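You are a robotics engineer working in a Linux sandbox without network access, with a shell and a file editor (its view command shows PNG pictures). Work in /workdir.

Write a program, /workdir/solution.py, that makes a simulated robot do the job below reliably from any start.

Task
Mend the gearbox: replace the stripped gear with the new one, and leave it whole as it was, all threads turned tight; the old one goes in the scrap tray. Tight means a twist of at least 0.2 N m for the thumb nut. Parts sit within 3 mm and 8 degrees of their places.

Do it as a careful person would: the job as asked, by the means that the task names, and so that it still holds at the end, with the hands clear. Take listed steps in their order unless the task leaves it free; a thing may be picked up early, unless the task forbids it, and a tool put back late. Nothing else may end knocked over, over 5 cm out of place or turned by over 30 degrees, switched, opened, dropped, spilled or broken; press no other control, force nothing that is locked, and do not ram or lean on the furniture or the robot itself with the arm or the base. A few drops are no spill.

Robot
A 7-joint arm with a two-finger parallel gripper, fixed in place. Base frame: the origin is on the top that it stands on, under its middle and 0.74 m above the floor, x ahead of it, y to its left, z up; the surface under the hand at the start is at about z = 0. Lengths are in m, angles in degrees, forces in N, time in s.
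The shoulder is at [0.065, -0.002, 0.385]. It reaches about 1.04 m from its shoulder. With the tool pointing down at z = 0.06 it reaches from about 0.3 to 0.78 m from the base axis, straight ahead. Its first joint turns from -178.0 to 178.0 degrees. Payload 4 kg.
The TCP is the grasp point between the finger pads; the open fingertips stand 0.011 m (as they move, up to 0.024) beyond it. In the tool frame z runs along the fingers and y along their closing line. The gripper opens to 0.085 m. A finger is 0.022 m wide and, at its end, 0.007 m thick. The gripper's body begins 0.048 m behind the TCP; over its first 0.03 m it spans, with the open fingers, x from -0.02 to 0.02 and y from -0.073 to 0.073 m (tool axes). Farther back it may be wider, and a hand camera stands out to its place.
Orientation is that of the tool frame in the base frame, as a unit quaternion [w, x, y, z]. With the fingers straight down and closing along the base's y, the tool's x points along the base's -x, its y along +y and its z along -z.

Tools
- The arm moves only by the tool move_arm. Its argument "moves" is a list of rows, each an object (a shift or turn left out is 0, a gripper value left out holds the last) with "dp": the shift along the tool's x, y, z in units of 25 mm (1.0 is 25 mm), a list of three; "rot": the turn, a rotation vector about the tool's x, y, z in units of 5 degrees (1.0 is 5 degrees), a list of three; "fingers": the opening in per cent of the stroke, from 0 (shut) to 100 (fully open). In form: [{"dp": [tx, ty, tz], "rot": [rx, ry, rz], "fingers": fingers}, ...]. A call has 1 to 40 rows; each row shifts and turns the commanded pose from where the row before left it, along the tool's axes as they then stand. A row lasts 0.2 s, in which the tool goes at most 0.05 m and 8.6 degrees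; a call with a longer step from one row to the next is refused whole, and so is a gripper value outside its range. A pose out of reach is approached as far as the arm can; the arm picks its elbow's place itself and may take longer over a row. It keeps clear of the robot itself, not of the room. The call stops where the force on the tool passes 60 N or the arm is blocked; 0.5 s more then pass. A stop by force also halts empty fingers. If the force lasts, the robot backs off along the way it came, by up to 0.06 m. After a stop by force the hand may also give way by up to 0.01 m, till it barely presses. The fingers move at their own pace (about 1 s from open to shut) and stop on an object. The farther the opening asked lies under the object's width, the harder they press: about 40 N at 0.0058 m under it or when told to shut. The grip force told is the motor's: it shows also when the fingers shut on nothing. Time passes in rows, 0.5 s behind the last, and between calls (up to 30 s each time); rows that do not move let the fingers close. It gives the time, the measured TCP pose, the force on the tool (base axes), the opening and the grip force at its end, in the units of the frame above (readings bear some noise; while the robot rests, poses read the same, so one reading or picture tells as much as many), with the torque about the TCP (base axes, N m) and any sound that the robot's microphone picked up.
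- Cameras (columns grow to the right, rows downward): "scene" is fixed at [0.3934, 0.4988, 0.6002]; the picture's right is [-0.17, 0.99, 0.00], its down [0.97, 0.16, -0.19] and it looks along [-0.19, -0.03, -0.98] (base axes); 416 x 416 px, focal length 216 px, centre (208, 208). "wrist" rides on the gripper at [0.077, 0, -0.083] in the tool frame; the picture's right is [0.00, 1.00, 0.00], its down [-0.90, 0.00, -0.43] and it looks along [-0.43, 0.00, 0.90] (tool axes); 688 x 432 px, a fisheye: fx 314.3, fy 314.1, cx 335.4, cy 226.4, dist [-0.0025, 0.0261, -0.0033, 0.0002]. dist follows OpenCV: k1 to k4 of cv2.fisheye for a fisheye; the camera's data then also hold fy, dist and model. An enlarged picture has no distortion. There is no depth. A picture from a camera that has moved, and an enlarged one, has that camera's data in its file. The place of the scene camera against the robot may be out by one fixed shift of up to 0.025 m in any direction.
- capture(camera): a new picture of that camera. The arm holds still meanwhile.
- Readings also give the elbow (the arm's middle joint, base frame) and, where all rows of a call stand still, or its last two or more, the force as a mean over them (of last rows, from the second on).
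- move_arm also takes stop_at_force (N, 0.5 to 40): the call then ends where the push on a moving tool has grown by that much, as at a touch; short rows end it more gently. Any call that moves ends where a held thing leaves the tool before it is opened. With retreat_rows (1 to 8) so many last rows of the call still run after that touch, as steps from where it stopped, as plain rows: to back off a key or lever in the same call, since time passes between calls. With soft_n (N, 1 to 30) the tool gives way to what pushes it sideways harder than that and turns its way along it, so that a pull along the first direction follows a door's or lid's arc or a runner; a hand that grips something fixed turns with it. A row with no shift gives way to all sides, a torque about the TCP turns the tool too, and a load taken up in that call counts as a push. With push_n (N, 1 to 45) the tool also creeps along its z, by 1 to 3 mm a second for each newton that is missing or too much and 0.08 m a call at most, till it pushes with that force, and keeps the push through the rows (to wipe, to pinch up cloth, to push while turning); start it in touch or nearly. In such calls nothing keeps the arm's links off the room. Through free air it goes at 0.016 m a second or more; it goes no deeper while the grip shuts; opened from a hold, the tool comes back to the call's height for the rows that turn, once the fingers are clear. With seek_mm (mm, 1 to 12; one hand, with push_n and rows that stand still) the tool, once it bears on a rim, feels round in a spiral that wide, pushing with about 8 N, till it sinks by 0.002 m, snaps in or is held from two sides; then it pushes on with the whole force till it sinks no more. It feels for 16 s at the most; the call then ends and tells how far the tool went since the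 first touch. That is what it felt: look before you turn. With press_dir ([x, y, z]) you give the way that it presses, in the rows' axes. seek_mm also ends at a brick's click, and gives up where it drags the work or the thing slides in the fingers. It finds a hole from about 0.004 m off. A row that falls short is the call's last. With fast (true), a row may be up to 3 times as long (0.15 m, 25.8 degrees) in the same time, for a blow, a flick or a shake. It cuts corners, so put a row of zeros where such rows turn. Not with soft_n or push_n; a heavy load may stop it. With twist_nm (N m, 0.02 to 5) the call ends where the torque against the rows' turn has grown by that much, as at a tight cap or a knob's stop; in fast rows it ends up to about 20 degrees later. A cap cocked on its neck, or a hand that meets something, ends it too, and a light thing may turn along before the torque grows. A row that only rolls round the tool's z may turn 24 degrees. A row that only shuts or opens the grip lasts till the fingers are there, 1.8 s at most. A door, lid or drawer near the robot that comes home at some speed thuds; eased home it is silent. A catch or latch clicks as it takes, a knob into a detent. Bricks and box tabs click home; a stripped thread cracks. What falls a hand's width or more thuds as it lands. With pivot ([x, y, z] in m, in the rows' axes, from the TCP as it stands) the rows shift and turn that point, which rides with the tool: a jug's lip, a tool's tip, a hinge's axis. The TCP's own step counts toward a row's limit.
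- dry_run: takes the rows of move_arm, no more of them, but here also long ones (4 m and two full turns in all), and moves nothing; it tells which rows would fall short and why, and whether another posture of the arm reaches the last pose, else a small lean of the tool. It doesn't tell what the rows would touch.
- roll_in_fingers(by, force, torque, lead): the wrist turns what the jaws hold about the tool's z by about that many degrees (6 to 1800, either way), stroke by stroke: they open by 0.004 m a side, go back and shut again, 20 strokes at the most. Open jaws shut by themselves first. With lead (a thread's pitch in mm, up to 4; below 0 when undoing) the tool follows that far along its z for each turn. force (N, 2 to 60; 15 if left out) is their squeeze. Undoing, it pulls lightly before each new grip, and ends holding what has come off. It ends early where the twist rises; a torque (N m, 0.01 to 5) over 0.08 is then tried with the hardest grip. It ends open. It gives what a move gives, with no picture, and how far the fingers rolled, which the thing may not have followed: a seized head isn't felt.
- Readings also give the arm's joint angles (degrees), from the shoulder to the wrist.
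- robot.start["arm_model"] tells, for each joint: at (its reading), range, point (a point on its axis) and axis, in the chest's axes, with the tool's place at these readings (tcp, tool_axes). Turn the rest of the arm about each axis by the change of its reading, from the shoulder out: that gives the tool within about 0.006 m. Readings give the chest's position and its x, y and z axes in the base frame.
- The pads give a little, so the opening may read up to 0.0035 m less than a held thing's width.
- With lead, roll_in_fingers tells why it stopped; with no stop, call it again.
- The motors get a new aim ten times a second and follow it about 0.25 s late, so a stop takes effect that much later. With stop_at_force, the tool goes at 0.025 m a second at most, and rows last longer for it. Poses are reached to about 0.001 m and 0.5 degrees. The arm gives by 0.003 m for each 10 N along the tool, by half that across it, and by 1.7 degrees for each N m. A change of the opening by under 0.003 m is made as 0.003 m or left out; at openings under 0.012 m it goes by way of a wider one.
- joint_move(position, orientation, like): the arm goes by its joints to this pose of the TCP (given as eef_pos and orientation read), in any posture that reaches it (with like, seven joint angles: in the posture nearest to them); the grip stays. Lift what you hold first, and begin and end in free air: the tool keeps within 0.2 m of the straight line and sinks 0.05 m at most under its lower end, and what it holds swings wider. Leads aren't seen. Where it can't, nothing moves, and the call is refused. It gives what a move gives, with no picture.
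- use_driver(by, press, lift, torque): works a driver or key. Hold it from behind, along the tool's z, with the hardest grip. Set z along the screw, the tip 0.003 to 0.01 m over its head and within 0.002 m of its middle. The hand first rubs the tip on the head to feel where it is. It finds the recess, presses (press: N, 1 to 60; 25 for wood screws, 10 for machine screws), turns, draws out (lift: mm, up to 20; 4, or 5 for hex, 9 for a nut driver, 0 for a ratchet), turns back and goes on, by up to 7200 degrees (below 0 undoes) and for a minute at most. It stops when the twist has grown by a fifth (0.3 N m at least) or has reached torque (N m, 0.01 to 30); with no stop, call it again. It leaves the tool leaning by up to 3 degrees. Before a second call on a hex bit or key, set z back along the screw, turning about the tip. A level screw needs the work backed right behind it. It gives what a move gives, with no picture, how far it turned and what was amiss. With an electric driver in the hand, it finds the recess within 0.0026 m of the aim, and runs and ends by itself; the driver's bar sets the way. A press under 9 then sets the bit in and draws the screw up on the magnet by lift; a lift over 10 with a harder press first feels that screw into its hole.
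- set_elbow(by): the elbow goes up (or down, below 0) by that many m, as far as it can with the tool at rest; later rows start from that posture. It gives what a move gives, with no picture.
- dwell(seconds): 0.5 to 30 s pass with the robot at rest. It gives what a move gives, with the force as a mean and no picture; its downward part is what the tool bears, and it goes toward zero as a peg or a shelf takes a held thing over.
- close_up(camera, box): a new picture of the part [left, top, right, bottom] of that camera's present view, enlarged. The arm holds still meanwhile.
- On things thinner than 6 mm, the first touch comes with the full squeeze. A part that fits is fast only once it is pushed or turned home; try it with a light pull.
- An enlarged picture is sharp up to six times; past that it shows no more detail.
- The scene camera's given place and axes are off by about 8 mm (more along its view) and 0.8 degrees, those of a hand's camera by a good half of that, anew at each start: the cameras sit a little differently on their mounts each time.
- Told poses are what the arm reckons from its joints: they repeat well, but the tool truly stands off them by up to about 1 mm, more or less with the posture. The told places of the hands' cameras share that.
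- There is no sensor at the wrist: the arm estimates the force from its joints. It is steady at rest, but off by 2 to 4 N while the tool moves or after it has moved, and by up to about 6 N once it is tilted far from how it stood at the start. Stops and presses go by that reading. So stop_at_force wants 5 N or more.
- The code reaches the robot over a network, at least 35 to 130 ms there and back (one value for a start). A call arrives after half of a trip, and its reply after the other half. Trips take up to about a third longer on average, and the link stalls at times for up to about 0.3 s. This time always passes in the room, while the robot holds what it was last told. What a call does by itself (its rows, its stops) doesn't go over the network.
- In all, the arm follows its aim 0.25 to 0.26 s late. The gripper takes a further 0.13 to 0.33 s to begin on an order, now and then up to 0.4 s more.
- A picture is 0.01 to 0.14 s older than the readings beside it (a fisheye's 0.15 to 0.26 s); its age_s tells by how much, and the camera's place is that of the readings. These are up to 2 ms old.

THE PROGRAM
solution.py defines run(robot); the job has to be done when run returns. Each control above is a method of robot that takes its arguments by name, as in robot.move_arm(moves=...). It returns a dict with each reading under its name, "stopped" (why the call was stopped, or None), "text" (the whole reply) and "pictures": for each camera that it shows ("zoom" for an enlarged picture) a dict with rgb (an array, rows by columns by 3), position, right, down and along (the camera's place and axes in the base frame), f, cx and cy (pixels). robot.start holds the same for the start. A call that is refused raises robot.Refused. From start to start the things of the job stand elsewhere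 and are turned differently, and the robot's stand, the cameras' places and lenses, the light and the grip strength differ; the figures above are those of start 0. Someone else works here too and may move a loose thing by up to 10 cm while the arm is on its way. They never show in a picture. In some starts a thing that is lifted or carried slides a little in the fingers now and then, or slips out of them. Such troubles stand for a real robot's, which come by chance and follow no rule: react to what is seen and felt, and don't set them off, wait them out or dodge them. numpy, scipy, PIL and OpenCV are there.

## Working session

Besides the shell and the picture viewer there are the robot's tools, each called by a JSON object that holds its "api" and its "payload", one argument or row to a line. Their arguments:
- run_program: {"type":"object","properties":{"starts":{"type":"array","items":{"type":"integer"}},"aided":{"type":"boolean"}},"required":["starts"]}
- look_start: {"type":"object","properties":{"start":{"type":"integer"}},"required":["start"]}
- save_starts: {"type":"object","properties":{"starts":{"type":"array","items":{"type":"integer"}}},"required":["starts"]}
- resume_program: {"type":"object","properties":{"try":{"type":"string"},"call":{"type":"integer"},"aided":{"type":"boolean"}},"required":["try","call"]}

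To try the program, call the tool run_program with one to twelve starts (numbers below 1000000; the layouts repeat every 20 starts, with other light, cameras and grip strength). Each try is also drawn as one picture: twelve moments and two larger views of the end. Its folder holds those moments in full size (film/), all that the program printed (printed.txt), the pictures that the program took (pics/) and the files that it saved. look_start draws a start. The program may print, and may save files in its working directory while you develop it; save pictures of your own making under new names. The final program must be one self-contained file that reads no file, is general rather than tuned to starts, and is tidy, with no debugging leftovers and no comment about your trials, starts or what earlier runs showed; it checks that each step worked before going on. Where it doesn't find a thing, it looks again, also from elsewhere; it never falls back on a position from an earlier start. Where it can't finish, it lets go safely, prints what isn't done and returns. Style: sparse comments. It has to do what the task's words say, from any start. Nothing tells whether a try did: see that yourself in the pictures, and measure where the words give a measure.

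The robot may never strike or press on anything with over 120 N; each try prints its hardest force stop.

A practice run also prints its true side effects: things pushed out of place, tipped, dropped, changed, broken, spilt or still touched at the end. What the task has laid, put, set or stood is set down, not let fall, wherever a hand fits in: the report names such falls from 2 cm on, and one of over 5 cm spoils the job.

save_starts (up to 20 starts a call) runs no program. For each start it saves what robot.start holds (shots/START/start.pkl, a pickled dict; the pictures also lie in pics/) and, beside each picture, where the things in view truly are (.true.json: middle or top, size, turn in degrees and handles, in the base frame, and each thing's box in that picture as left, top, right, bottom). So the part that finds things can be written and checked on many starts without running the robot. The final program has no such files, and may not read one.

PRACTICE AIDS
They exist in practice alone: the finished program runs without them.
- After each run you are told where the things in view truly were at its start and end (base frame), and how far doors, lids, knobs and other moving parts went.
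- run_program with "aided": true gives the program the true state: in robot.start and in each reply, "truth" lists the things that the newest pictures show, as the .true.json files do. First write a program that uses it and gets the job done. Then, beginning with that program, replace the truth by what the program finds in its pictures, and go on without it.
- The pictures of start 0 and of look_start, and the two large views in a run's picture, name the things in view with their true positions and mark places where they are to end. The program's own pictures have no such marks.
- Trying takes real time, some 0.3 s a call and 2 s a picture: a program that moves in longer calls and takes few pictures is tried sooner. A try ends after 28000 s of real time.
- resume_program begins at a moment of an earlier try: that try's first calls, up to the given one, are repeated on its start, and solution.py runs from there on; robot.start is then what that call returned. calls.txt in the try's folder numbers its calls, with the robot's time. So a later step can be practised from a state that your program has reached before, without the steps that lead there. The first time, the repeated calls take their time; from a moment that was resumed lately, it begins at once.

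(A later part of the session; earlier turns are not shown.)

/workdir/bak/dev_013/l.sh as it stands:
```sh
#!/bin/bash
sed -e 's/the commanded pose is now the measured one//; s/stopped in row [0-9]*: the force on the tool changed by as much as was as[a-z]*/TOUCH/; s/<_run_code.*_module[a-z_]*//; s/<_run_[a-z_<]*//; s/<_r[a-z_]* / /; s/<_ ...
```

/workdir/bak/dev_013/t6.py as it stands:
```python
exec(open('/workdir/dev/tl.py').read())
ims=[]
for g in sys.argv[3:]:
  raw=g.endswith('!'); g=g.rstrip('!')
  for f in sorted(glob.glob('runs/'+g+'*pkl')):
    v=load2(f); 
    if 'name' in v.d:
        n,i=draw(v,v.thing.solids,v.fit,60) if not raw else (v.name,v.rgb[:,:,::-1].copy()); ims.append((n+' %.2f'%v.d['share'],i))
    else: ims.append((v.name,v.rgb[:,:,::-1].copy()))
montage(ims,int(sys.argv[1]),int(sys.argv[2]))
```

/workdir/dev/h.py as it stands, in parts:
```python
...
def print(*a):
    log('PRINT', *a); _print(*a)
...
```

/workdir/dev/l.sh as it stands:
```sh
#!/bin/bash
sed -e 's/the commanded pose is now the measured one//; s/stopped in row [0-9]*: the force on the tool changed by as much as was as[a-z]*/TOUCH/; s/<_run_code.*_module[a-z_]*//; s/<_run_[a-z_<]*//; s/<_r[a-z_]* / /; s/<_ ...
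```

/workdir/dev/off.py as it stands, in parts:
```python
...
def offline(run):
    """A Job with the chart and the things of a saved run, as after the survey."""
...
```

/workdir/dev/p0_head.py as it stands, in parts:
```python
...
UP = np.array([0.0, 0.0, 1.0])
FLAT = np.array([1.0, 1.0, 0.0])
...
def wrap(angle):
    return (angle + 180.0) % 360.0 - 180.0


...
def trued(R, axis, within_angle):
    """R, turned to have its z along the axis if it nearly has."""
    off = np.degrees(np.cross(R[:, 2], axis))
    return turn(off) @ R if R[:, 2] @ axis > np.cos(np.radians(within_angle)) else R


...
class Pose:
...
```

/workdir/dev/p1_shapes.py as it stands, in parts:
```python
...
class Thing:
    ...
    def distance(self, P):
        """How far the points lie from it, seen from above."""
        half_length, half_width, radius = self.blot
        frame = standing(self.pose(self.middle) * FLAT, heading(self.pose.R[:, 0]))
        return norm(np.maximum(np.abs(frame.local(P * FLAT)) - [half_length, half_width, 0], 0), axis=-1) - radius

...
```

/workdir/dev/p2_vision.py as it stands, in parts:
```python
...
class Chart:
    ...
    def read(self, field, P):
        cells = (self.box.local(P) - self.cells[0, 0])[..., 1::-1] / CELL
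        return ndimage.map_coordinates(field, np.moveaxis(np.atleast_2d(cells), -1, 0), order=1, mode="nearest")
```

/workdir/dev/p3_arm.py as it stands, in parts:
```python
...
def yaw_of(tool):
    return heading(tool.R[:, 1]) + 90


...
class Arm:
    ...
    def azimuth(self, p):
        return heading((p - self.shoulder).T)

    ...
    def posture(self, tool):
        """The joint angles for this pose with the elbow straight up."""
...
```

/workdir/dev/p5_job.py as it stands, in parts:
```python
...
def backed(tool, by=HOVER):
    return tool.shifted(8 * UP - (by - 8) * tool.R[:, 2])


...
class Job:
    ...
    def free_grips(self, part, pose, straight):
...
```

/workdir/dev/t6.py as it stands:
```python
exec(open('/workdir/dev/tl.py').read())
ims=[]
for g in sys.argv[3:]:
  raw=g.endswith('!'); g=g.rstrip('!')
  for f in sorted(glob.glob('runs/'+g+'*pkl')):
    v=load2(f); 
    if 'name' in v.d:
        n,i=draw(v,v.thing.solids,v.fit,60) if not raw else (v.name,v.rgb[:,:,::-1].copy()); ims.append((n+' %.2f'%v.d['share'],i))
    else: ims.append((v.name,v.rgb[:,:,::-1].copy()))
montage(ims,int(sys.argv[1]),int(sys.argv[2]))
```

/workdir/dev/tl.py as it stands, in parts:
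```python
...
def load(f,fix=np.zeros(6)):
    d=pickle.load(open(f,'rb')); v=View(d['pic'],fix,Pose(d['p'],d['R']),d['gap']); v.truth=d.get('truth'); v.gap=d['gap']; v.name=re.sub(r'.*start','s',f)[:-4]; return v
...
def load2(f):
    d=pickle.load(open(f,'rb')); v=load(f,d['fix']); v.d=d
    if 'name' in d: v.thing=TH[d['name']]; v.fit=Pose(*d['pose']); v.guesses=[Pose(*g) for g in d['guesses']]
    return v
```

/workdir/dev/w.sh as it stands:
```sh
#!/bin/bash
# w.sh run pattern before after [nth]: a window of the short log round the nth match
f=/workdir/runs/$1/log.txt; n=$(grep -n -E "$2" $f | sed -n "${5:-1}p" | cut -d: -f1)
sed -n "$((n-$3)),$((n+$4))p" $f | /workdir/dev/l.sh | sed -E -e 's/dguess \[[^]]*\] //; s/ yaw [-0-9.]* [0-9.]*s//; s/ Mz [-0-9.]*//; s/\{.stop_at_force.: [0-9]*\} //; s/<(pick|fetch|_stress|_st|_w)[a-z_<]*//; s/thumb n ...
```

```bash
cd /workdir; dev/w.sh 024_start123 "fingers missed" 30 25 1
```

```text
 SEE 38 spot black share 0.52 off0 [89 -250 29] tilt 121 ERR [0 -2 2] tilt 119
_s<travel p [95 -260 144] F [-0 -0 0] gap 68 q [-71 27 14 139 -25 15 19] 
_s<travel p [96 -262 79.] F [-0 -1 0] gap 68 q [-84 41 -1 141 -31 -2 23] 
 SEE 39 confirm black share 0.82 off0 [89 -247 27] tilt 119 ERR [-0 0 0] tilt 119
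_s<travel p [95 -259 78] F [-2 -0 0] gap 68 q [-84 41 -2 141 -30 -2 23] 
_s p [94 -259 34] F [-0 0 0] gap 68 q [-89 51 -8 140 -28 -13 22] 
_s<grip<close_on p [94 -260 34] F [-0 0 7] gap 52 q [-89 51 -8 140 -28 -13 21] 
_s<pull<lift p [94 -259 153] F [-1 -1 -1] gap 51 q [-68 25 18 140 -26 17 20] 
_s<rise<travel<put_aside<park p [94 -260 170] F [-0 -0 1] gap 49 q [-64 22 22 139 -23 21 17] 
_s<travel<put_aside<park p [16 -329 170] F [-2 -0 1] gap 48 q [-113 33 6 120 -37 45 60] 
_s<travel<put_aside<park p [16 -330 85.] F [-0 -3 1] gap 48 q [-117 46 1 121 -45 33 70] 
_s<put_aside<park p [16 -330 41] F [-3 -0 1] gap 38 q [-119 53 -2 120 -48 27 75] stopped in row 12: the held thing left the tool; 
PRINT black: it slipped out of the fingers
_s<grip p [15 -331 46] F [-2 0 3] gap 28 q [-119 52 -1 120 -48 27 74] the held thing left the tool; the commanded pose is 
_s<rise<travel<overlook<search p [15 -332 199] F [-0 -1 2] gap 26 q [-111 29 8 119 -34 49 56] 
_s<travel<overlook<search p [126 -500 370.] F [-1 1 1] gap 85 q [-73 28 15 75 -7 76 6] 
 SEE 41 spot black share 0.50 off0 [16 -319 24] tilt 120 ERR [0 0 -2] tilt 119
_s<travel p [66 -312 142] F [-0 -0 2] gap 40 q [-61 33 11 131 35 23 45] 
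_s<travel p [66 -311 70] F [0 -1 2] gap 40 q [-54 47 19 132 39 8 37] 
 SEE 42 confirm black share 0.28 off2 [29 -315 38] tilt 176 ERR [-3 1 0] tilt 119
_s<rise<travel p [67 -312 144] F [1 0 1] gap 40 q [-71 33 -2 131 48 28 31] 
_s<travel p [29 -347 143] F [-1 0 -0] gap 81 q [-94 32 1 124 -1 24 6] 
_s<travel p [29 -347 144] F [-1 -1 -1] gap 81 q [-91 53 2 87 0 77 3] 
_s<travel p [29 -346 85] F [-2 -2 -1] gap 81 q [-91 60 3 86 0 71 4] 
_s p [29 -323 48] F [-1 -1 -0] gap 81 q [-92 63 2 90 0 64 3] 
_s<grip<close_on p [29 -324 50] F [-2 -2 4] gap 10 q [-92 63 2 90 0 64 3] 
_s<grip<check_grip<close_on p [28 -324 52.] F [-2 -0 -0] gap 69 q [-91 63 2 90 0 64 3] 
_s p [29 -347 89.] F [-1 -1 0] gap 69 q [-91 60 2 86 0 71 3] 
PRINT black: the fingers missed the black gear
_s<rise<travel<overlook<search p [28 -347 199] F [-1 -1 0] gap 68 q [-91 48 3 86 0 83 4] 
_s<travel<overlook<search p [29 -346 200] F [-0 0 1] gap 69 q [-94 23 1 121 0 34 6] 
_s<travel<overlook<search p [125 -500 369] F [-0 -0 1] gap 85 q [-83 28 -1 75 0 76 0] 
 SEE 44 spot black share 0.53 off0 [11 -276 23] tilt 119 ERR [-0 0 -3] tilt 119
_s<travel p [62 -275 143] F [-0 -0 1] gap 40 q [-70 32 -2 135 47 27 25] 
_s<travel p [61 -275 70] F [0 -0 2] gap 40 q [-58 46 14 136 62 9 8] 
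 SEE 45 confirm black share 0.43 off1 [11 -278 27] tilt 119 ERR [-0 -0 0] tilt 119
_s<travel p [63 -276 71] F [-0 0 1] gap 40 q [-58 46 13 135 61 10 8] 
_s p [55 -278 46] F [0 -2 0] gap 40 q [-52 53 23 136 65 0 5] TOUCH 
_s p [67 -276 89] F [-2 -0 2] gap 40 q [-62 42 7 135 57 16 12] 
PRINT black: the fingers met something at the black gear
_s<rise<travel<overlook<search p [67 -276 200] F [-1 -1 1] gap 40 q [-75 22 -10 131 36 39 36] 
_s<travel<overlook<search p [126 -500 368] F [-2 -0 3] gap 85 q [-82 28 0 75 0 75 0] 
 SEE 47 spot black share 0.51 off0 [11 -275 23] tilt 119 ERR [0 0 -3] tilt 119
_s<travel p [32 -273 144] F [-2 -1 -0] gap 81 q [-74 31 0 136 49 25 27] 
_s<travel p [31 -275 83] F [-1 1 1] gap 81 q [-63 44 15 137 62 9 12] 
 SEE 48 confirm black share 0.44 off0 [11 -276 26] tilt 119 ERR [-0 -0 -0] tilt 119
_s<travel p [32 -276 83] F [-0 1 2] gap 81 q [-63 44 14 137 61 10 12] 
_s p [19 -276 42] F [0 -1 6] gap 81 q [-52 57 33 137 62 -9 11] 
_s<grip<close_on p [19 -280 49] F [-0 -1 22] gap 51 q [-50 56 35 138 61 -10 11] 
_s<grip<check_grip<close_on p [19 -280 49] F [-1 0 1] gap 68 q [-49 56 35 138 61 -10 12] 
_s p [32 -278 92] F [0 0 0] gap 68 q [-59 43 19 138 63 8 11] 
PRINT black: the fingers missed the black gear
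_s<rise<travel<overlook<search p [32 -279 199] F [1 -1 2] gap 68 q [-76 21 -4 134 39 35 38] 
```

```bash
cd /workdir; dev/w.sh 024_start123 "fingers missed" 0 50 2; cat > dev/t32.py <<'E'
import sys,glob,pickle,numpy as np
run=sys.argv[1]; name=sys.argv[2]
last=None
for f in sorted(glob.glob(f'/workdir/runs/{run}/*.pkl')):
    d=pickle.load(open(f,'rb'))
    for t in d.get('truth') or []:
        if t['name']==name:
            c=np.round(np.array(t.get('centre',t.get('top')))*1000)
            s=(tuple(c),t.get('yaw'),t.get('tilt'))
            if last is None or np.abs(np.array(s[0])-last[0]).max()>1.5: print(f.split('/')[-1],s)
            last=s
E
python3 dev/t32.py 024_start123 scrap
```

```text
PRINT black: the fingers missed the black gear
_s<rise<travel<overlook<search p [32 -279 199] F [1 -1 2] gap 68 q [-76 21 -4 134 39 35 38] 
_s<travel<overlook<search p [126 -500 369] F [-2 1 0] gap 84 q [-79 28 5 75 -2 76 2] 
 SEE 50 spot black share 0.51 off0 [4 -273 23] tilt 120 ERR [-0 0 -3] tilt 119
_s<travel p [8 -273 143] F [-1 1 2] gap 80 q [-109 28 -10 136 18 16 88] 
_s<travel p [8 -273 86] F [-1 -1 0] gap 80 q [-102 39 -1 138 22 2 84] 
 SEE 51 confirm black share 0.79 off0FLOAT [4 -275 27] tilt 119 ERR [-0 -0 0] tilt 119
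_s<travel p [7 -275 86] F [-0 0 -0] gap 80 q [-102 39 -1 138 21 2 84] 
_s p [7 -275 41] F [-1 -0 2] gap 80 q [-98 48 3 137 21 -6 84] 
_s<grip<close_on p [7 -279 47] F [-1 -3 16] gap 53 q [-98 47 3 138 22 -7 84] 
_s<grip<check_grip<close_on p [7 -279 47] F [-1 0 0] gap 68 q [-98 47 3 138 22 -7 84] 
_s p [6 -279 93.] F [-1 0 1] gap 68 q [-103 38 -1 138 23 1 83] 
PRINT black: the fingers missed the black gear
_s<rise<travel<overlook<search p [6 -278 200] F [-2 -0 0] gap 68 q [-119 19 -21 133 14 27 91] 
_s<travel<overlook<search p [126 -499 370] F [-0 0 0] gap 85 q [-83 28 -2 76 1 75 -1] 
 SEE 53 spot black share 0.50 off0FLOAT [2 -279 23] tilt 120 ERR [-0 0 -3] tilt 119
 SEE 54 spot black share 0.24 off10 [114 -270 29.] tilt 121 ERR [80 18 1] tilt 119
 SEE 55 spot black share 0.15 off9 [114 -386 60] tilt 119 ERR [107 -121 33] tilt 119
 SEE 56 spot black share 0.12 off9FLOAT [32 -413 37] tilt 24 ERR [16 -143 39] tilt 119
 SEE 57 spot black share 0.12 off9 [103 -387 27.] tilt 67 ERR [68 -98 18] tilt 119
_s<travel<overlook<search p [126 -500 370.] F [-0 1 1] gap 85 q [-84 14 -2 101 1 42 0] 
 SEE 59 spot black share 0.49 off0FLOAT [3 -279 23] tilt 120 ERR [-0 0 -3] tilt 119
 SEE 60 spot black share 0.21 off9 [36 -257 41] tilt 176 ERR [17 20 3] tilt 119
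 SEE 61 spot black share 0.12 off8 [113 -369 28] tilt 117 ERR [105 -105 1] tilt 119
 SEE 62 spot black share 0.13 off9 [26 -400 10] tilt 18 ERR [9 -128 12] tilt 119
 SEE 63 spot black share 0.13 off10 [147 -306 40] tilt 161 ERR [133 -30 4.] tilt 119
_s<travel<overlook<search p [244 -484 371.] F [-1 1 2] gap 85 q [-52 24 14 83 7 64 -60] 
 SEE 65 spot black share 0.36 off3FLOAT [7 -285 33] tilt 104 ERR [6 -7 11] tilt 119
 SEE 66 spot black share 0.25 off10 [115 -266 30] tilt 127 ERR [83 23 1] tilt 119
 SEE 67 spot black share 0.22 off9 [111 -366 29] tilt 117 ERR [103 -102 3] tilt 119
 SEE 68 spot black share 0.09 off10 [162 -321 26] tilt 59 ERR [128 -32 19] tilt 119
 SEE 69 spot black share 0.14 off10 [122 -475 42] tilt 2 ERR [102 -198 46] tilt 119
_s<travel<overlook<search p [7 -516 369] F [-1 -0 3] gap 85 q [-122 27 -29 82 1 63 54] 
 SEE 71 spot black share 0.23 off2 [18 -289 24] tilt 117 ERR [-6 5 -1] tilt 119
 SEE 72 spot black share 0.19 off10 [127 -466 43] tilt 16 ERR [102 -194 46] tilt 119
 SEE 73 spot black share 0.16 off9 [110 -368 28] tilt 99 ERR [106 -103 8] tilt 119
 SEE 74 spot black share 0.11 off10FLOAT [71 -380 61] tilt 120 ERR [40 -118 33] tilt 119
 SEE 75 spot black share 0.14 off10 [143 -301 30] tilt 123 ERR [139 -19 2] tilt 119
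_s<travel<overlook<search p [244 -484 368] F [-1 -0 2] gap 85 q [-80 32 -20 71 11 78 38] 
 SEE 77 spot black share 0.50 off1FLOAT [3 -280 25] tilt 121 ERR [-0 0 -2] tilt 119
 SEE 78 spot black share 0.28 off10 [109 -257 -2] tilt 8 ERR [86 21 0] tilt 119
 SEE 79 spot black share 0.15 off6 [123 -372 36] tilt 135 ERR [113 -105 4] tilt 119
 SEE 80 spot black share 0.25 off10 [154 -264 28] tilt 98 ERR [118 -1 8] tilt 119
 SEE 81 spot black share 0.22 off9 [75 -411 24] tilt 61 ERR [36 -134 17] tilt 119
_s<travel<overlook<search p [6 -516 370] F [-0 -1 1] gap 85 q [-80 31 28 73 -14 78 -34] 
 SEE 83 spot black share 0.39 off2 [4 -280 25] tilt 121 ERR [-30 6 -1] tilt 119
_s<travel p [-28 -258 143] F [-2 -0 1] gap 40 q [-94 28 18 138 -31 16 -72] 
_s<travel p [-28 -258 71] F [-3 -0 0] gap 40 q [-110 42 -2 139 -39 -3 -65] 
001_wide.pkl ((np.float64(176.0), np.float64(-230.0), np.float64(4.0)), -90.0, None)
040_wide.pkl ((np.float64(130.0), np.float64(-319.0), np.float64(21.0)), -118.0, None)
043_wide.pkl ((np.float64(102.0), np.float64(-311.0), np.float64(6.0)), -125.0, None)
046_wide.pkl ((np.float64(101.0), np.float64(-306.0), np.float64(6.0)), -126.0, None)
049_wide.pkl ((np.float64(99.0), np.float64(-303.0), np.float64(4.0)), -131.0, None)
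052_wide.pkl ((np.float64(98.0), np.float64(-301.0), np.float64(4.0)), -135.0, None)
```

```bash
cd /workdir; python3 dev/t6.py 3 520 024_start123/037 024_start123/038 024_start123/039 024_start123/040 024_start123/041 024_start123/042 >/dev/null 2>&1; ls runs/024_start123 | sed -n 30,50p; dev/w.sh 024_start123 "SEE 38 " 16 0 1; grep -n "scrap tray" runs/024_start123/log.txt | cut -c1-200
```

```text
030_confirm_newgear.pkl
031_inspect_newgear.pkl
032_confirm_newgear.pkl
033_confirm_blackgea.pkl
034_wide.pkl
035_wide.pkl
036_spot_blackgea.pkl
037_spot_blackgea.pkl
038_spot_blackgea.pkl
039_confirm_blackgea.pkl
040_wide.pkl
041_spot_blackgea.pkl
042_confirm_blackgea.pkl
043_wide.pkl
044_spot_blackgea.pkl
045_confirm_blackgea.pkl
046_wide.pkl
047_spot_blackgea.pkl
048_confirm_blackgea.pkl
049_wide.pkl
050_spot_blackgea.pkl
_s<travel p [15 -331 96] F [-2 -0 1] gap 41 q [-90 38 10 128 -27 14 35] 
 SEE 33 confirm black share 0.68 off0 [16 -330 -0] tilt 0 ERR [-0 -0 -1] tilt 0
_s<travel p [15 -329 96] F [-1 -0 0] gap 41 q [-90 38 10 128 -27 14 35] 
_s p [16 -330 52.] F [-2 -1 2] gap 41 q [-94 46 4 128 -29 6 36] 
_s<grip<close_on p [16 -330 52.] F [-1 -2 2] gap 16 q [-94 46 4 128 -29 6 36] 
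_s<pull<lift p [16 -331 170] F [-1 1 -0] gap 16 q [-81 27 20 126 -20 28 27] 
_s<travel<hover<mount p [77 -425 169] F [-1 0 1] gap 23 q [-72 35 21 109 -20 39 16] ['heard: thud']
dwell _s<travel<hover<mount {'seconds': 1} p [77 -424 170] F [-1 0 1] gap 23 q [-73 35 21 109 -20 39 16] 
INJECT black ['mount'] [-75 -48 170.] -> [-240 -24 17.] tilt 119
PRINT black: test drop
_s<grip p [77 -424 170] F [-1 0 1] gap 27 q [-73 35 21 109 -20 39 16] 
_s<rise<travel<overlook<search p [77 -425 200] F [-1 -1 1] gap 27 q [-71 32 23 107 -18 43 15] 
_s<travel<overlook<search p [126 -499 370] F [-1 -1 1] gap 85 q [-67 29 25 76 -11 76 10] 
 SEE 36 spot black share 0.12 off9FLOAT [32 -413 37] tilt 24 ERR [-64 -159 39.] tilt 119
 SEE 37 spot black share 0.44 off9 [124 -460 43] tilt 16 ERR [20 -206 45] tilt 119
 SEE 38 spot black share 0.52 off0 [89 -250 29] tilt 121 ERR [0 -2 2] tilt 119
11:  SEE 6 spot scrap tray share 0.64 off0 [ 176.9 -231.3   -1.9] tilt 1 dguess [-2.  16.1 -1.9] ERR [ 0.9 -1.1 -1.2] tilt None yaw -90.0 0.4s
235:  SEE 27 confirm scrap tray share 0.55 off0 [ 176.  -230.    -1.5] tilt 0 dguess [-0.9  1.3 -2.4] ERR [-0.   0.1 -0.7] tilt None yaw -90.0 0.5s
443:PRINT Not done: fitting the black gear; fitting the blue gear; fitting the encoder disc; fitting the bridge; fitting the thumb nut; fitting the thumb nut; checking the scrap tray.
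```

View /workdir/v/m.png

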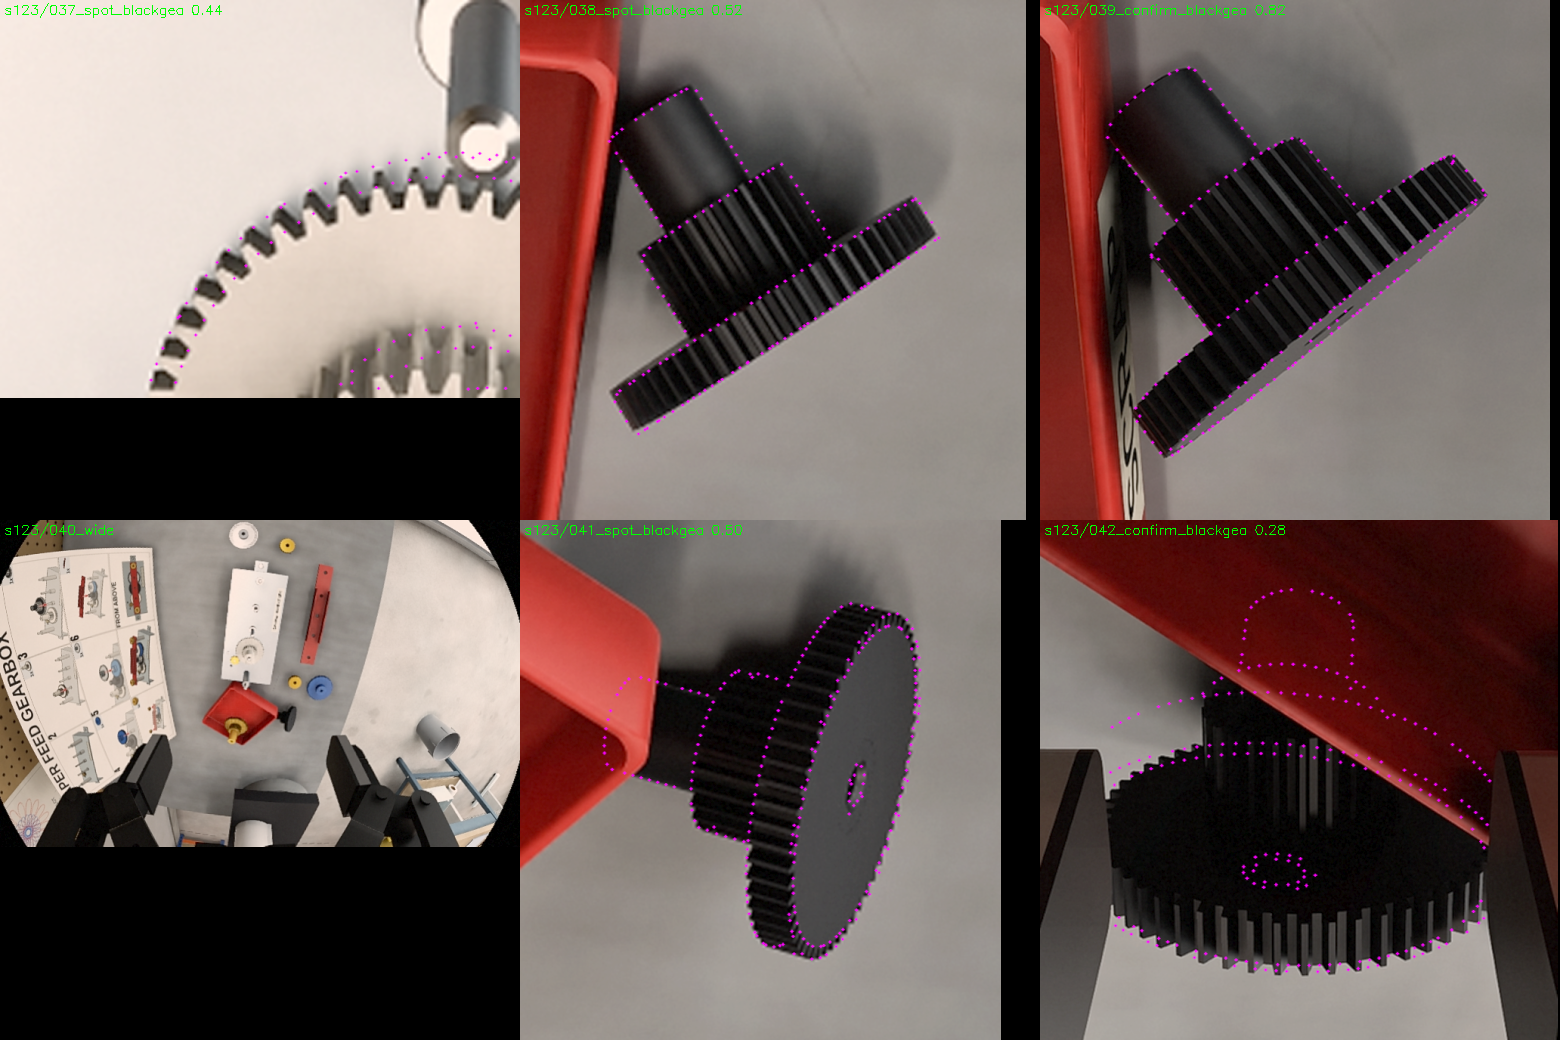

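```bash
cd /workdir; dev/w.sh 024_start118 "out of reach$" 22 12 1; echo ------; dev/w.sh 024_start119 "out of reach$" 30 8 1
```

```text
_s<wind_up<screw_on<mount p [536 -75 117] F [0 1 0] gap 35 q [-38 58 -51 97 55 53 100] 
_s<screw_on<mount {'twist_nm': 0.25} p [535 -76 116] F [-0 2 -0] gap 26 q [3 46 20 99 -23 38 -55] stopped in row 13: the torque gr
roll_in_fingers screw_on<mount {'by': 60 'force': 40 'torque': 0 'lead': 1.0} p [535 -76 116] F [0 2 0] gap 39 q [4 46 22 99 -26 3
_s<grip<screw_on<mount p [535 -76 116] F [0 2 0] gap 39 q [4 46 22 99 -26 39 -61] 
_s<rise<screw_on<mount p [535 -76 161] F [0 2 0] gap 39 q [6 41 24 98 -23 44 -63] 
 SEE 103 confirm nut share 0.60 off0 [536 -76 89] tilt 2 ERR [0 0 1] tilt 0
_s<travel p [459 24 143] F [0 2 0] gap 50 q [2 35 0 114 0 29 -4] 
_s<travel p [460 25 72] F [0 2 1] gap 50 q [3 45 0 115 0 18 -4] 
 SEE 104 confirm nut share 0.59 off1 [462 24 0] tilt 2 ERR [0 0 0] tilt 0
_s<travel p [462 24 72] F [0 3 0] gap 50 q [3 45 0 115 0 19 -4] 
_s p [461 25 28] F [1 3 0] gap 50 q [3 52 0 114 0 13 -4] 
_s<grip<close_on p [462 25 28] F [1 1 0] gap 26 q [3 52 0 114 0 13 -4] 
_s<pull<lift p [462 25 145] F [1 3 0] gap 26 q [2 35 0 114 0 30 -4] 
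_s<travel<hover<mount p [380 -57 147] F [2 3 1] gap 35 q [-9 30 1 128 -1 21 0] ['heard: thud']
dwell _s<travel<hover<mount {'seconds': 1} p [380 -57 147] F [1 2 0] gap 35 q [-9 30 0 128 -1 21 0] 
INJECT nut ['mount'] [70 -17 148.] -> [-86 0 97.] tilt 0
PRINT nut: test drop
_s<grip p [380 -57 147] F [1 2 0] gap 39 q [-9 30 0 128 -1 21 0] 
_s<rise<travel<overlook<search p [380 -57 199] F [0 3 -0] gap 39 q [-9 22 1 125 0 32 0] 
_s<travel<overlook<search p [472 -79 369] F [0 2 1] gap 84 q [-9 17 2 92 0 70 0] 
 SEE 107 spot nut share 0.54 off1 [242 91 16] tilt 180 ERR [0 2 -1] tilt 180
_s<travel p [270 71 169] F [0 2 1] gap 50 q [5 20 -17 144 21 16 -16] ['out of reach approached as far as the arm can: row 9 (row 9
PRINT nut: the arm didn't get there: out of reach
_s<rise<travel<overlook<search p [270 71 200.] F [-0 3 0] gap 50 q [-2 14 -24 142 14 25 -9] 
_s<travel<overlook<search p [471 -80 368] F [0 3 1] gap 84 q [-21 17 -13 92 4 69 -3] 
 SEE 109 spot nut share 0.54 off1 [243 91 16] tilt 179 ERR [1 2 -0] tilt 180
_s<travel p [265 74 165] F [0 2 0] gap 50 q [-19 30 -52 144 58 28 -58] ['out of reach approached as far as the arm can: row 10 (ro
PRINT nut: the arm didn't get there: out of reach
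_s<rise<travel<overlook<search p [265 74 200] F [0 3 -1] gap 50 q [-30 26 -65 142 44 34 -45] 
_s<travel<overlook<search p [471 -79 370] F [0 4 -0] gap 84 q [-52 30 -65 91 28 76 -27] 
 SEE 111 spot nut share 0.55 off1 [243 91 17] tilt 180 ERR [1 2 -0] tilt 180
_s<travel p [265 74 165] F [-0 2 0] gap 50 q [-19 30 -51 144 57 27 -56] ['out of reach approached as far as the arm can: row 10 (r
PRINT nut: the arm didn't get there: out of reach
_s<rise<travel<overlook<search p [264 74 200] F [0 3 -0] gap 50 q [-30 25 -64 142 43 34 -43] 
------
_s<travel<park p [-21 -662 64] F [-0 1 -2] gap 26 q [-121 80 1 76 -94 68 154] 
_s<descend<park p [-21 -662 21] F [0 3 -1] gap 26 q [-121 85 1 71 -94 68 155] TOUCH 
_s<grip<let_go<park p [-21 -662 21] F [0 1 -1] gap 43 q [-121 85 1 71 -94 68 155] 
_s<rise<let_go<park p [-21 -662 66] F [-0 2 -1] gap 43 q [-121 79 1 76 -94 68 154] 
_s<rise<travel<overlook<search p [-21 -661 200] F [-0 2 -1] gap 43 q [-120 63 2 85 -91 68 146] 
_s<travel<overlook<search p [-21 -662 200.] F [-0 2 -1] gap 43 q [-84 63 39 46 -35 79 67] 
_s<travel<overlook<search p [126 -499 369] F [-0 2 -2] gap 85 q [-38 20 60 102 -30 48 27] 
 SEE 37 spot nut share 0.62 off0 [-14 -668 0] tilt 1 ERR [0 0 0] tilt 0
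_s<travel p [-14 -668 143] F [0 2 -1] gap 50 q [-88 65 23 47 -22 70 17] 
_s<travel p [-13 -669 72] F [0 1 -0] gap 50 q [-88 70 22 48 -23 64 17] 
 SEE 38 confirm nut share 0.64 off0 [-14 -669 1] tilt 2 ERR [0 0 0] tilt 0
_s<travel p [-14 -668 73] F [-0 1 -0] gap 50 q [-92 69 12 48 -13 62 12] 
_s p [-14 -667 28] F [1 0 -1] gap 50 q [-92 73 12 48 -13 59 12] 
_s<grip<close_on p [-14 -668 28] F [0 3 -1] gap 26 q [-92 73 12 48 -13 59 13] 
_s<pull<lift p [-14 -668 145] F [3 0 -1] gap 26 q [-92 64 12 47 -12 69 12] 
_s<travel<hover<park p [56 -668 146.] F [0 1 -1] gap 35 q [-85 63 13 49 -12 68 6] ['heard: thud']
dwell _s<travel<hover<park {'seconds': 1} p [56 -668 145] F [0 1 -2] gap 35 q [-86 63 13 49 -12 68 6] 
INJECT nut ['park'] [168 -71 146.] -> [171 -184 9.] tilt 180
PRINT nut: test drop
_s<grip p [56 -668 145] F [0 1 -1] gap 38 q [-86 63 13 49 -12 68 6] 
_s<rise<travel<overlook<search p [56 -668 199] F [-1 0 -2] gap 38 q [-86 60 13 45 -12 74 6] 
_s<travel<overlook<search p [126 -500 370] F [-0 2 -1] gap 85 q [-71 14 13 100 -5 43 5] 
 SEE 41 spot nut share 0.63 off0 [-55 -672 17] tilt 180 ERR [0 -0 0.] tilt 180
_s<travel p [-43 -676 145.] F [2 -0 -1] gap 50 q [-87 71 9 33 10 80 74] 
_s<travel p [-44 -675 70] F [0 1 -1] gap 50 q [-87 77 9 34 10 74 72] 
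 SEE 42 confirm nut share 0.65 off1 [-54 -671 18] tilt 178 ERR [1 0 1] tilt 180
_s<rise<travel p [-43 -675 143] F [0 -0 -1] gap 50 q [-87 71 9 33 10 79 74] 
_s<travel p [-49 -672 143] F [0 2 -0] gap 50 q [-93 84 11 2 2 103 52] ['out of reach approached as far as the arm can: row 5 (row 
PRINT nut: the arm didn't get there: out of reach
_s<rise<travel<overlook<search p [-49 -669 190] F [1 -0 -2] gap 50 q [-93 81 21 1 -8 107 53] ['out of reach approached as far as t
PRINT nut: the arm didn't get there: out of reach
_s<rise<travel<overlook<search p [-49 -669 200.] F [0 0 -2] gap 50 q [-93 80 21 1 -8 107 53] 
_s<travel<overlook<search p [126 -499 370] F [-0 1 -1] gap 85 q [-61 14 27 101 -12 43 11] 
 SEE 44 spot nut share 0.63 off0 [-55 -672 17] tilt 179 ERR [0 -0 -0] tilt 180
_s<travel p [-44 -676 144] F [0 0 -1] gap 50 q [-85 72 19 32 1 80 77] 
_s<travel p [-44 -675 70] F [0 0 -2] gap 50 q [-85 77 18 35 1 72 75] 
```

```bash
cd /workdir; cat dev/off.py dev/t31.py; ls runs/024_start118 | sed -n '105,108p'; ls runs/024_start119 | sed -n '40,44p'; grep -n "out of reach" runs/024_start119/log.txt | head -2 | cut -c1-500
```

```text
exec(open('/workdir/dev/tl.py').read())
def offline(run):
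    """A Job with the chart and the things of a saved run, as after the survey."""
    n=int(run.split('start')[-1])%20
    class R_: start=pickle.load(open('/workdir/shots/0/start.pkl','rb')); Refused=KeyError
    job=Job(R_); b=job.bench; V=[load2(f) for f in sorted(glob.glob(f'/workdir/runs/{run}/*.pkl'))[:16]]
    V=[v for v in V if v.d['box']]; b.box=Pose(*V[0].d['box']); az=job.arm.azimuth(b.box.p); b.yaw=az+wrap(2*(heading(b.box.R[:,0])-az))/2
    b.chart=Chart(b.box); job.arm.fix=V[0].d['fix']
    for p in b.fitted: p.pose=b.seat(p)
    for v in [v for v in V if 'wide' in v.name][:2]: b.chart.add(v)
    for v in V:
        for t in (b.tray,b.new):
            if v.d.get('name')==t.name and t.pose is None and v.d['share']>(.27 if t is b.tray else .34) and 'spot' in v.name: t.pose=v.fit
    b.chart.explain(b.tray); b.surveyed=True
    return job
exec(open('/workdir/dev/off.py').read())
job=offline('023_start112'); b=job.bench
v=load2('runs/023_start112/070_spot_blackgea.pkl'); th=b.black
for t,p in zip(b.things,v.d['poses']): t.pose=p and Pose(*p)
T=1000*np.array(truth(v,'black gear')['centre'])
g=v.guesses[0]; print('guess',g.p,'true',T,len(v.guesses),v.d['args'])
sw=Sweep(v,g(th.middle),20,1.0); R=sorted([sw(th,q) for q in v.guesses],key=lambda f:-f[0])
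seen=set()
for s,p in R:
    k=round(tilt_of(p.R)/30)
    if k in seen: continue
    seen.add(k)
    x,share,score=refine([v],th.solids,lambda x:swung(th,p,x[3:],x[:3]),v.d['args'][2],np.maximum(np.array([2.2,1.6,1.2,.9,.7,.5,.4,.4]),.35))
    f=swung(th,p,x[3:],x[:3]); print('%.2f'%s,'tilt %.0f'%tilt_of(p.R),p(th.middle)-T,'-> %.2f %.1f'%(share,score),'tilt %.0f'%tilt_of(f.R),f(th.middle)-T)
s,p=sw(th,g); print('upright',s,p(th.middle)-T)
p=standing(T*FLAT); x,share,score=refine([v],th.solids,lambda x:swung(th,p,x[3:],x[:3]),v.d['args'][2]); print('true',share,score,x)
job=offline('023_start111'); b=job.bench
v=load2('runs/023_start111/090_spot_thumbnut.pkl'); th=b.nuts[0]
for t,p in zip(b.things,v.d['poses']): t.pose=p and Pose(*p)
pose=v.fit; print(b.box.local(pose.p),[t.pose and b.box.local(t.pose.p).round() for t in b.things])
for grips in job.grips(th,pose):
    print(len(grips),[(round(y-b.yaw),l,len(list(job.grasps(th,pose,hand(y,l),0)))) for y,l in grips][:40])
R=hand(b.yaw)
for tool,w in job.grasps(th,pose,R,0):
    P=tool(hand_points(35)); print(b.box.local(tool.p),w,P[:,2].min(),b.clear(tool,35,th,0,backed(tool)),b.chart.read(b.chart.unknown,P).max())
105_wide.pkl
106_wide.pkl
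107_spot_thumbnut.pkl
108_wide.pkl
040_wide.pkl
041_spot_thumbnut.pkl
042_confirm_thumbnut.pkl
043_wide.pkl
044_spot_thumbnut.pkl
2:2 4 set_elbow raise_elbow<overlook<search<find_gearbox<_w< {'by': 0.3} p [ -80.3 -309.6  369.9] F [-1.3, 2.4, -1.7] Mz 0.13 gap 85.1 q [-97   0  17 115   0  55   0]  ['out of reach, approached as far as the arm can: row 1']
69:76 168 set_elbow raise_elbow<unscrew<pick<fetch<_w<_run_code< {'by': 0.3} p [ 128.4 -585.   148.8] F [1.6, 2.1, -1.5] Mz 0.03 gap 38.4 q [-87  53  -8  73   8  54  -5]  ['out of reach, approached as far as the arm can: row 1']
```

```bash
cd /workdir; cat > dev/t33.py <<'E'
exec(open('/workdir/dev/off.py').read())
for run,f,k in (('024_start118','107_spot_thumbnut',1),('024_start119','042_confirm_thumbnut',1),('024_start123','039_confirm_blackgea',5)):
    job=offline(run); b=job.bench; a=job.arm
    v=load2(f'runs/{run}/{f}.pkl')
    for t,p in zip(b.things,v.d['poses']): t.pose=p and Pose(*p)
    th=b.things[k]; pose=v.fit; pose=Pose(pose.p,trued(pose.R,-UP,8))
    print(run,a.distance(pose.p),a.azimuth(pose.p))
    for n,(tool,w,g) in enumerate(job.free_grips(th,pose,False)):
        if n>7: break
        print('yaw',round(wrap(yaw_of(tool)-a.azimuth(pose.p))),'lean',round(np.degrees(np.arctan2(-tool.R[2,0]*-1,-tool.R[2,2]))),w,g,tool.p.round(),a.posture(tool).round(),a.posture(Pose(backed(tool).p*FLAT+144*UP,tool.R)).round())
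E
python3 dev/t33.py
```

```text
024_start118 204.16887689934723 26.56541435106431
yaw 3 lean 0 26.3 34 [243.  91.  26.] [  27.   57.    0.  151. -180.   29. -177.] [ 27.  25.   0. 150.  -0.   5.   3.]
yaw -12 lean 0 26.3 34 [243.  91.  26.] [  27.   57.    0.  151. -180.   29.  168.] [ 27.  25.   0. 150.  -0.   5. -12.]
yaw 18 lean 0 26.3 34 [243.  91.  26.] [  27.   57.    0.  151. -180.   29. -162.] [ 27.  25.   0. 150.  -0.   5.  18.]
yaw -27 lean 0 26.3 34 [243.  91.  26.] [  27.   57.    0.  151. -180.   29.  153.] [ 27.  25.   0. 150.  -0.   5. -27.]
yaw 33 lean 0 26.3 34 [243.  91.  26.] [  27.   57.    0.  151. -180.   29. -147.] [ 27.  25.   0. 150.  -0.   5.  33.]
yaw -42 lean 0 26.3 34 [243.  91.  26.] [  27.   57.    0.  151. -180.   29.  138.] [ 27.  25.   0. 150.  -0.   5. -42.]
yaw 48 lean 0 26.3 34 [243.  91.  26.] [  27.   57.    0.  151. -180.   29. -132.] [ 27.  25.   0. 150.  -0.   5.  48.]
yaw -57 lean 0 26.3 34 [243.  91.  26.] [  27.   57.    0.  151. -180.   29.  123.] [ 27.  25.   0. 150.  -0.   5. -57.]
024_start119 681.2946717026443 -99.65977999909701
yaw -95 lean -38 26.3 50 [ -61. -670.   28.] [-116.   84.    0.   35.  -39.   74.  -63.] [-118.   74.    0.   37.  -37.   81.  -67.]
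yaw 100 lean -38 26.3 50 [ -48. -672.   28.] [-83.  81.   0.  43.  41.  67.  63.] [-81.  70.   0.  46.  39.  75.  67.]
yaw -110 lean -38 26.3 50 [ -60. -668.   28.] [-116.   76.    0.   56.  -48.   56.  -63.] [-118.   65.    0.   60.  -44.   63.  -68.]
yaw 115 lean -38 26.3 50 [ -48. -670.   28.] [-83.  74.   0.  61.  52.  51.  62.] [-81.  62.   0.  65.  46.  58.  69.]
yaw 130 lean -38 26.3 50 [ -49. -668.   28.] [-84.  70.   0.  75.  67.  37.  59.] [-82.  56.   0.  80.  57.  42.  69.]
yaw 55 lean 65 26.3 50 [ -64. -662.   21.] [-125.   84.    0.   68.  -86.   64.  149.] [-128.   68.    0.   79.  -81.   66.  144.]
yaw -80 lean -20 26.3 50 [ -58. -672.   27.] [-108.   83.    0.   29.  -20.   75.  -65.] [-109.   74.    0.   28.  -19.   85.  -68.]
yaw 70 lean 65 26.3 50 [ -66. -665.   21.] [-125.   91.    0.   44.  -68.   76.  134.] [-128.   77.    0.   54.  -66.   80.  131.]
024_start123 249.17539996292686 -83.27710732670033
yaw 83 lean 0 53.75372094452984 78 [ 102. -252.   32.] [ -81.   51.    0.  142. -180.   13. -100.] [-81.  27.   0. 141.  -0.  12.  80.]
yaw -97 lean 0 53.753720944529846 78 [ 102. -252.   32.] [ -81.   51.    0.  142. -180.   13.   80.] [ -81.   27.    0.  141.   -0.   12. -100.]
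yaw -7 lean 0 54.09384917384682 68 [  94. -260.   32.] [ -83.   51.    0.  141. -180.   12.  173.] [-83.  27.   0. 140.  -0.  13.  -7.]
yaw -22 lean 0 54.866360026039665 69 [  95. -258.   32.] [ -82.   51.    0.  141. -180.   12.  157.] [-82.  27.   0. 140.  -0.  13. -23.]
yaw 83 lean 0 53.75372094452984 68 [ 102. -252.   32.] [ -81.   51.    0.  142. -180.   13. -100.] [-81.  27.   0. 141.  -0.  12.  80.]
yaw -97 lean 0 53.753720944529846 68 [ 102. -252.   32.] [ -81.   51.    0.  142. -180.   13.   80.] [ -81.   27.    0.  141.   -0.   12. -100.]
yaw -7 lean 0 54.09384917384682 62 [  94. -260.   32.] [ -83.   51.    0.  141. -180.   12.  173.] [-83.  27.   0. 140.  -0.  13.  -7.]
yaw 53 lean 0 57.0 65 [  91. -250.   41.] [ -83.   50.    0.  143. -180.   13. -127.] [-83.  27.   0. 142.  -0.  12.  53.]
```

```bash
cd /workdir; dev/w.sh 024_start119 "isn't free" 8 3 1; echo; dev/w.sh 024_start119 "isn't free" 8 3 2; echo; dev/w.sh 024_start116 "isn't free" 8 5 1; echo;  dev/w.sh 024_start116 "no way to grip" 10 14 1; echo; dev/w.sh 024_start122 "fingers missed" 14 8 1
```

```text
_s<travel<hover<park p [50 -656 147] F [0 1 -0] gap 26 q [-98 63 -18 52 18 67 67] 
_s<travel<hover<park p [50 -655 147] F [-1 1 -2] gap 26 q [-132 87 -47 50 -20 69 115] 
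_s<travel<hover<park p [50 -655 71] F [-0 2 -1] gap 26 q [-130 95 -46 43 -19 70 119] 
 SEE 21 inspect nut share 0.65 off0 [59 -657 73] tilt 89 ERR [-0 0 -0] tilt 90
_s<travel<park p [49 -655 56] F [-0 1 -1] gap 26 q [-118 91 -6 41 -60 82 132] 
_s<descend<park p [49 -655 20] F [-1 4 -0] gap 26 q [-118 96 -6 36 -60 82 132] TOUCH 
PRINT nut: the place for the thumb nut isn't free
_s<pull<lift p [48 -655 143] F [-0 2 -3] gap 26 q [-120 80 -8 50 -59 82 130] 
_s<rise<travel<hover<park p [48 -655 148.] F [-1 2 -2] gap 26 q [-120 80 -8 51 -59 82 130] 
_s<travel<hover<park p [48 -655 147] F [0 2 -1] gap 26 q [-80 62 27 53 -25 68 89] 

_s<travel<hover<park p [0 -592 148] F [-0 1 -0] gap 26 q [-81 55 29 72 -28 59 85] 
_s<travel<hover<park p [1 -591 147] F [-1 3 -0] gap 26 q [-144 77 -36 80 -43 51 135] 
_s<travel<hover<park p [0 -591 71] F [0 3 -0] gap 26 q [-143 86 -35 75 -41 50 139] 
 SEE 22 inspect nut share 0.64 off0 [9 -596 71] tilt 89 ERR [-0 1 -1.] tilt 90
_s<travel<park p [0 -591 57] F [-0 4 -0] gap 26 q [-128 81 -6 74 -71 69 153] 
_s<descend<park p [1 -591 20] F [0 4 3] gap 26 q [-128 86 -5 70 -71 69 154] TOUCH 
PRINT nut: the place for the thumb nut isn't free
_s<pull<lift p [0 -590 142] F [-0 2 -1] gap 26 q [-129 70 -6 81 -70 70 149] 
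_s<rise<travel<hover<park p [0 -590 146] F [-2 2 -2] gap 26 q [-129 70 -6 81 -70 70 149] 
_s<travel<hover<park p [-0 -590 146] F [0 2 -3] gap 26 q [-80 55 31 73 -30 59 86] 

_s<travel<hover<park p [9 -402 149] F [-2 0 -0] gap 26 q [-120 40 -33 112 36 37 78] 
_s<travel<hover<park p [8 -403 150] F [-1 -1 1] gap 26 q [-144 80 -41 71 -6 86 132] 
_s<travel<hover<park p [8 -403 72] F [-1 -1 2] gap 26 q [-142 89 -38 65 -4 85 136] 
 SEE 58 inspect nut share 0.69 off1 [18 -401 69] tilt 71 ERR [-1 -0 -0] tilt 72
_s<travel<park p [9 -403 58] F [0 -1 1] gap 26 q [-129 84 -9 65 -29 90 154] 
_s<descend<park p [10 -404 20] F [-1 0 -0] gap 26 q [-129 88 -9 61 -29 89 155] TOUCH 
PRINT nut: the place for the thumb nut isn't free
_s<pull<lift p [8 -403 143] F [-1 -1 -0] gap 26 q [-130 74 -11 71 -29 93 151] 
_s<rise<travel<hover<park p [8 -403 149] F [-2 -0 -0] gap 26 q [-131 73 -11 72 -29 93 151] 
_s<travel<hover<park p [7 -403 150.] F [-0 0 -0] gap 26 q [-90 35 10 113 -12 31 123] 
_s<travel<hover<park p [-7 -455 148] F [-0 0 1] gap 0 q [-87 40 17 103 -18 39 104] stopped in row 4: the held thing left the tool;
PRINT nut: it slipped out of the fingers

_s p [62 -409 25] F [-0 1 -0] gap 39 q [-86 52 4 113 -15 14 -75] 
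_s<grip<close_on p [62 -409 25] F [0 2 -1] gap 26 q [-86 52 5 113 -15 14 -75] 
_s<pull<lift p [61 -409 144] F [-1 1 0] gap 35 q [-82 36 10 113 -11 30 -79] ['heard: thud']
dwell _s<pull<lift {'seconds': 1} p [61 -409 143] F [-1 1 0] gap 35 q [-82 36 10 113 -11 30 -79] 
INJECT nut ['lift'] [-90 -65 144.] -> [-58 -59 9.] tilt 180
PRINT nut: test drop
_s<grip p [61 -409 143] F [-1 1 0] gap 38 q [-82 36 10 113 -11 30 -79] 
_s<rise<travel<overlook<search p [61 -408 199] F [-1 0 -1] gap 38 q [-80 29 13 111 -9 40 -81] 
_s<travel<overlook<search p [125 -500 370.] F [0 1 -1] gap 85 q [-89 29 -11 75 5 76 -4] 
 SEE 64 spot nut share 0.65 off0 [69 -440 17] tilt 179 ERR [1 0 -0] tilt 180
PRINT nut: there is no way to grip the thumb nut
_s<travel<overlook<search p [125 -500 370] F [0 1 -1] gap 85 q [-89 29 -11 75 5 76 -4] 
 SEE 66 spot nut share 0.57 off0 [84 -659 -1] tilt 4 ERR [-0 -0 -1] tilt 0
 SEE 67 spot nut share 0.43 off10 [132 -463 51] tilt 94 ERR [72 -22 41] tilt 180
 SEE 68 spot nut share 0.38 off0 [178 -218 -0] tilt 2 ERR [109 222 -0] tilt 180
 SEE 69 spot nut share 0.33 off0FLOAT [173 -261 56] tilt 36 ERR [105 175 54] tilt 180
_s<travel<overlook<search p [126 -500 370] F [-1 0 -2] gap 85 q [-91 14 -11 101 4 42 -3] 
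 SEE 71 spot nut share 0.61 off0 [84 -659 -0] tilt 2 ERR [-0 0 -0] tilt 0
 SEE 72 spot nut share 0.33 off0FLOAT [173 -258 70] tilt 168 ERR [105 184 53] tilt 180
 SEE 73 spot nut share 0.38 off0FLOAT [174 -255 55] tilt 32 ERR [105 181 53] tilt 180
 SEE 74 spot nut share 0.30 off9 [154 -471 101.] tilt 77 ERR [78 -30 94.] tilt 180
_s<travel<overlook<search p [245 -483 370] F [-0 -0 -2] gap 85 q [-57 24 6 83 11 64 -63] 
 SEE 76 spot nut share 0.63 off0 [84 -659 -0] tilt 2 ERR [-0 0 -1.] tilt 0
 SEE 77 spot nut share 0.25 off6FLOAT [161 -445 81.] tilt 118 ERR [87 -8 68.] tilt 180
 SEE 78 spot nut share 0.33 off5 [186 -238 21] tilt 141 ERR [124 202 6.] tilt 180

 SEE 61 inspect bridge share 0.47 off0 [373 263 119] tilt 1 ERR [-0 -0 -0] tilt 0
_s<mount p [372 265 134] F [2 -1 -1] gap 28 q [34 38 -8 112 10 29 -5] 
_s<descend<mount p [372 264 112] F [0 -1 -2] gap 28 q [34 40 -7 113 10 26 -5] TOUCH 
_s<grip<let_go<mount p [372 264 112] F [0 -1 -1] gap 44 q [34 40 -7 113 10 26 -5] 
_s<rise<let_go<mount p [372 265 157] F [0 -1 -1] gap 44 q [33 35 -9 112 9 33 -4] 
 SEE 62 confirm bridge share 0.37 off0 [372 264 84] tilt 1 ERR [-0 -0 -1] tilt 0
_s<travel p [457 405 142] F [0 -0 -0] gap 50 q [41 51 -8 78 8 51 -7] 
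_s<travel p [458 404 72] F [-0 -1 -1] gap 50 q [41 57 -7 79 9 43 -7] 
 SEE 63 confirm nut share 0.62 off0 [457 404 -0] tilt 1 ERR [-0 -0 -1] tilt 0
_s<travel p [457 404 72] F [-0 -1 -1] gap 50 q [41 57 -7 79 9 43 -7] 
_s p [457 405 27] F [1 -2 1] gap 50 q [41 62 -7 79 9 38 -7] 
_s<grip<close_on p [457 405 27] F [1 -2 1] gap 0 q [41 62 -7 79 9 38 -7] 
_s<grip<check_grip<close_on p [457 405 27] F [1 -2 1] gap 38 q [41 62 -7 79 9 38 -7] 
_s p [457 405 72] F [0 -2 0] gap 38 q [41 57 -7 79 9 43 -7] 
PRINT nut: the fingers missed the thumb nut
_s<rise<travel<overlook<search p [457 405 200] F [1 -3 -1] gap 38 q [40 46 -9 76 7 57 -6] 
_s<travel<overlook<search p [380 270 369] F [2 -2 0] gap 85 q [28 4 -11 114 1 40 0] 
 SEE 65 spot nut share 0.62 off0 [446 475 0] tilt 1 ERR [1 0 -0] tilt 0
_s<travel p [446 476 144] F [3 -2 1] gap 50 q [46 56 -10 66 9 58 -11] 
_s<travel p [446 475 72] F [0 -1 0] gap 50 q [46 62 -9 67 10 50 -12] 
 SEE 66 confirm nut share 0.60 off0 [446 476 0] tilt 2 ERR [0 0 -0] tilt 0
_s<travel p [446 475 72] F [0 -1 0] gap 50 q [46 62 -9 67 10 50 -12] 
_s p [446 476 27] F [2 -1 -1] gap 50 q [46 66 -8 66 10 47 -12] 
```

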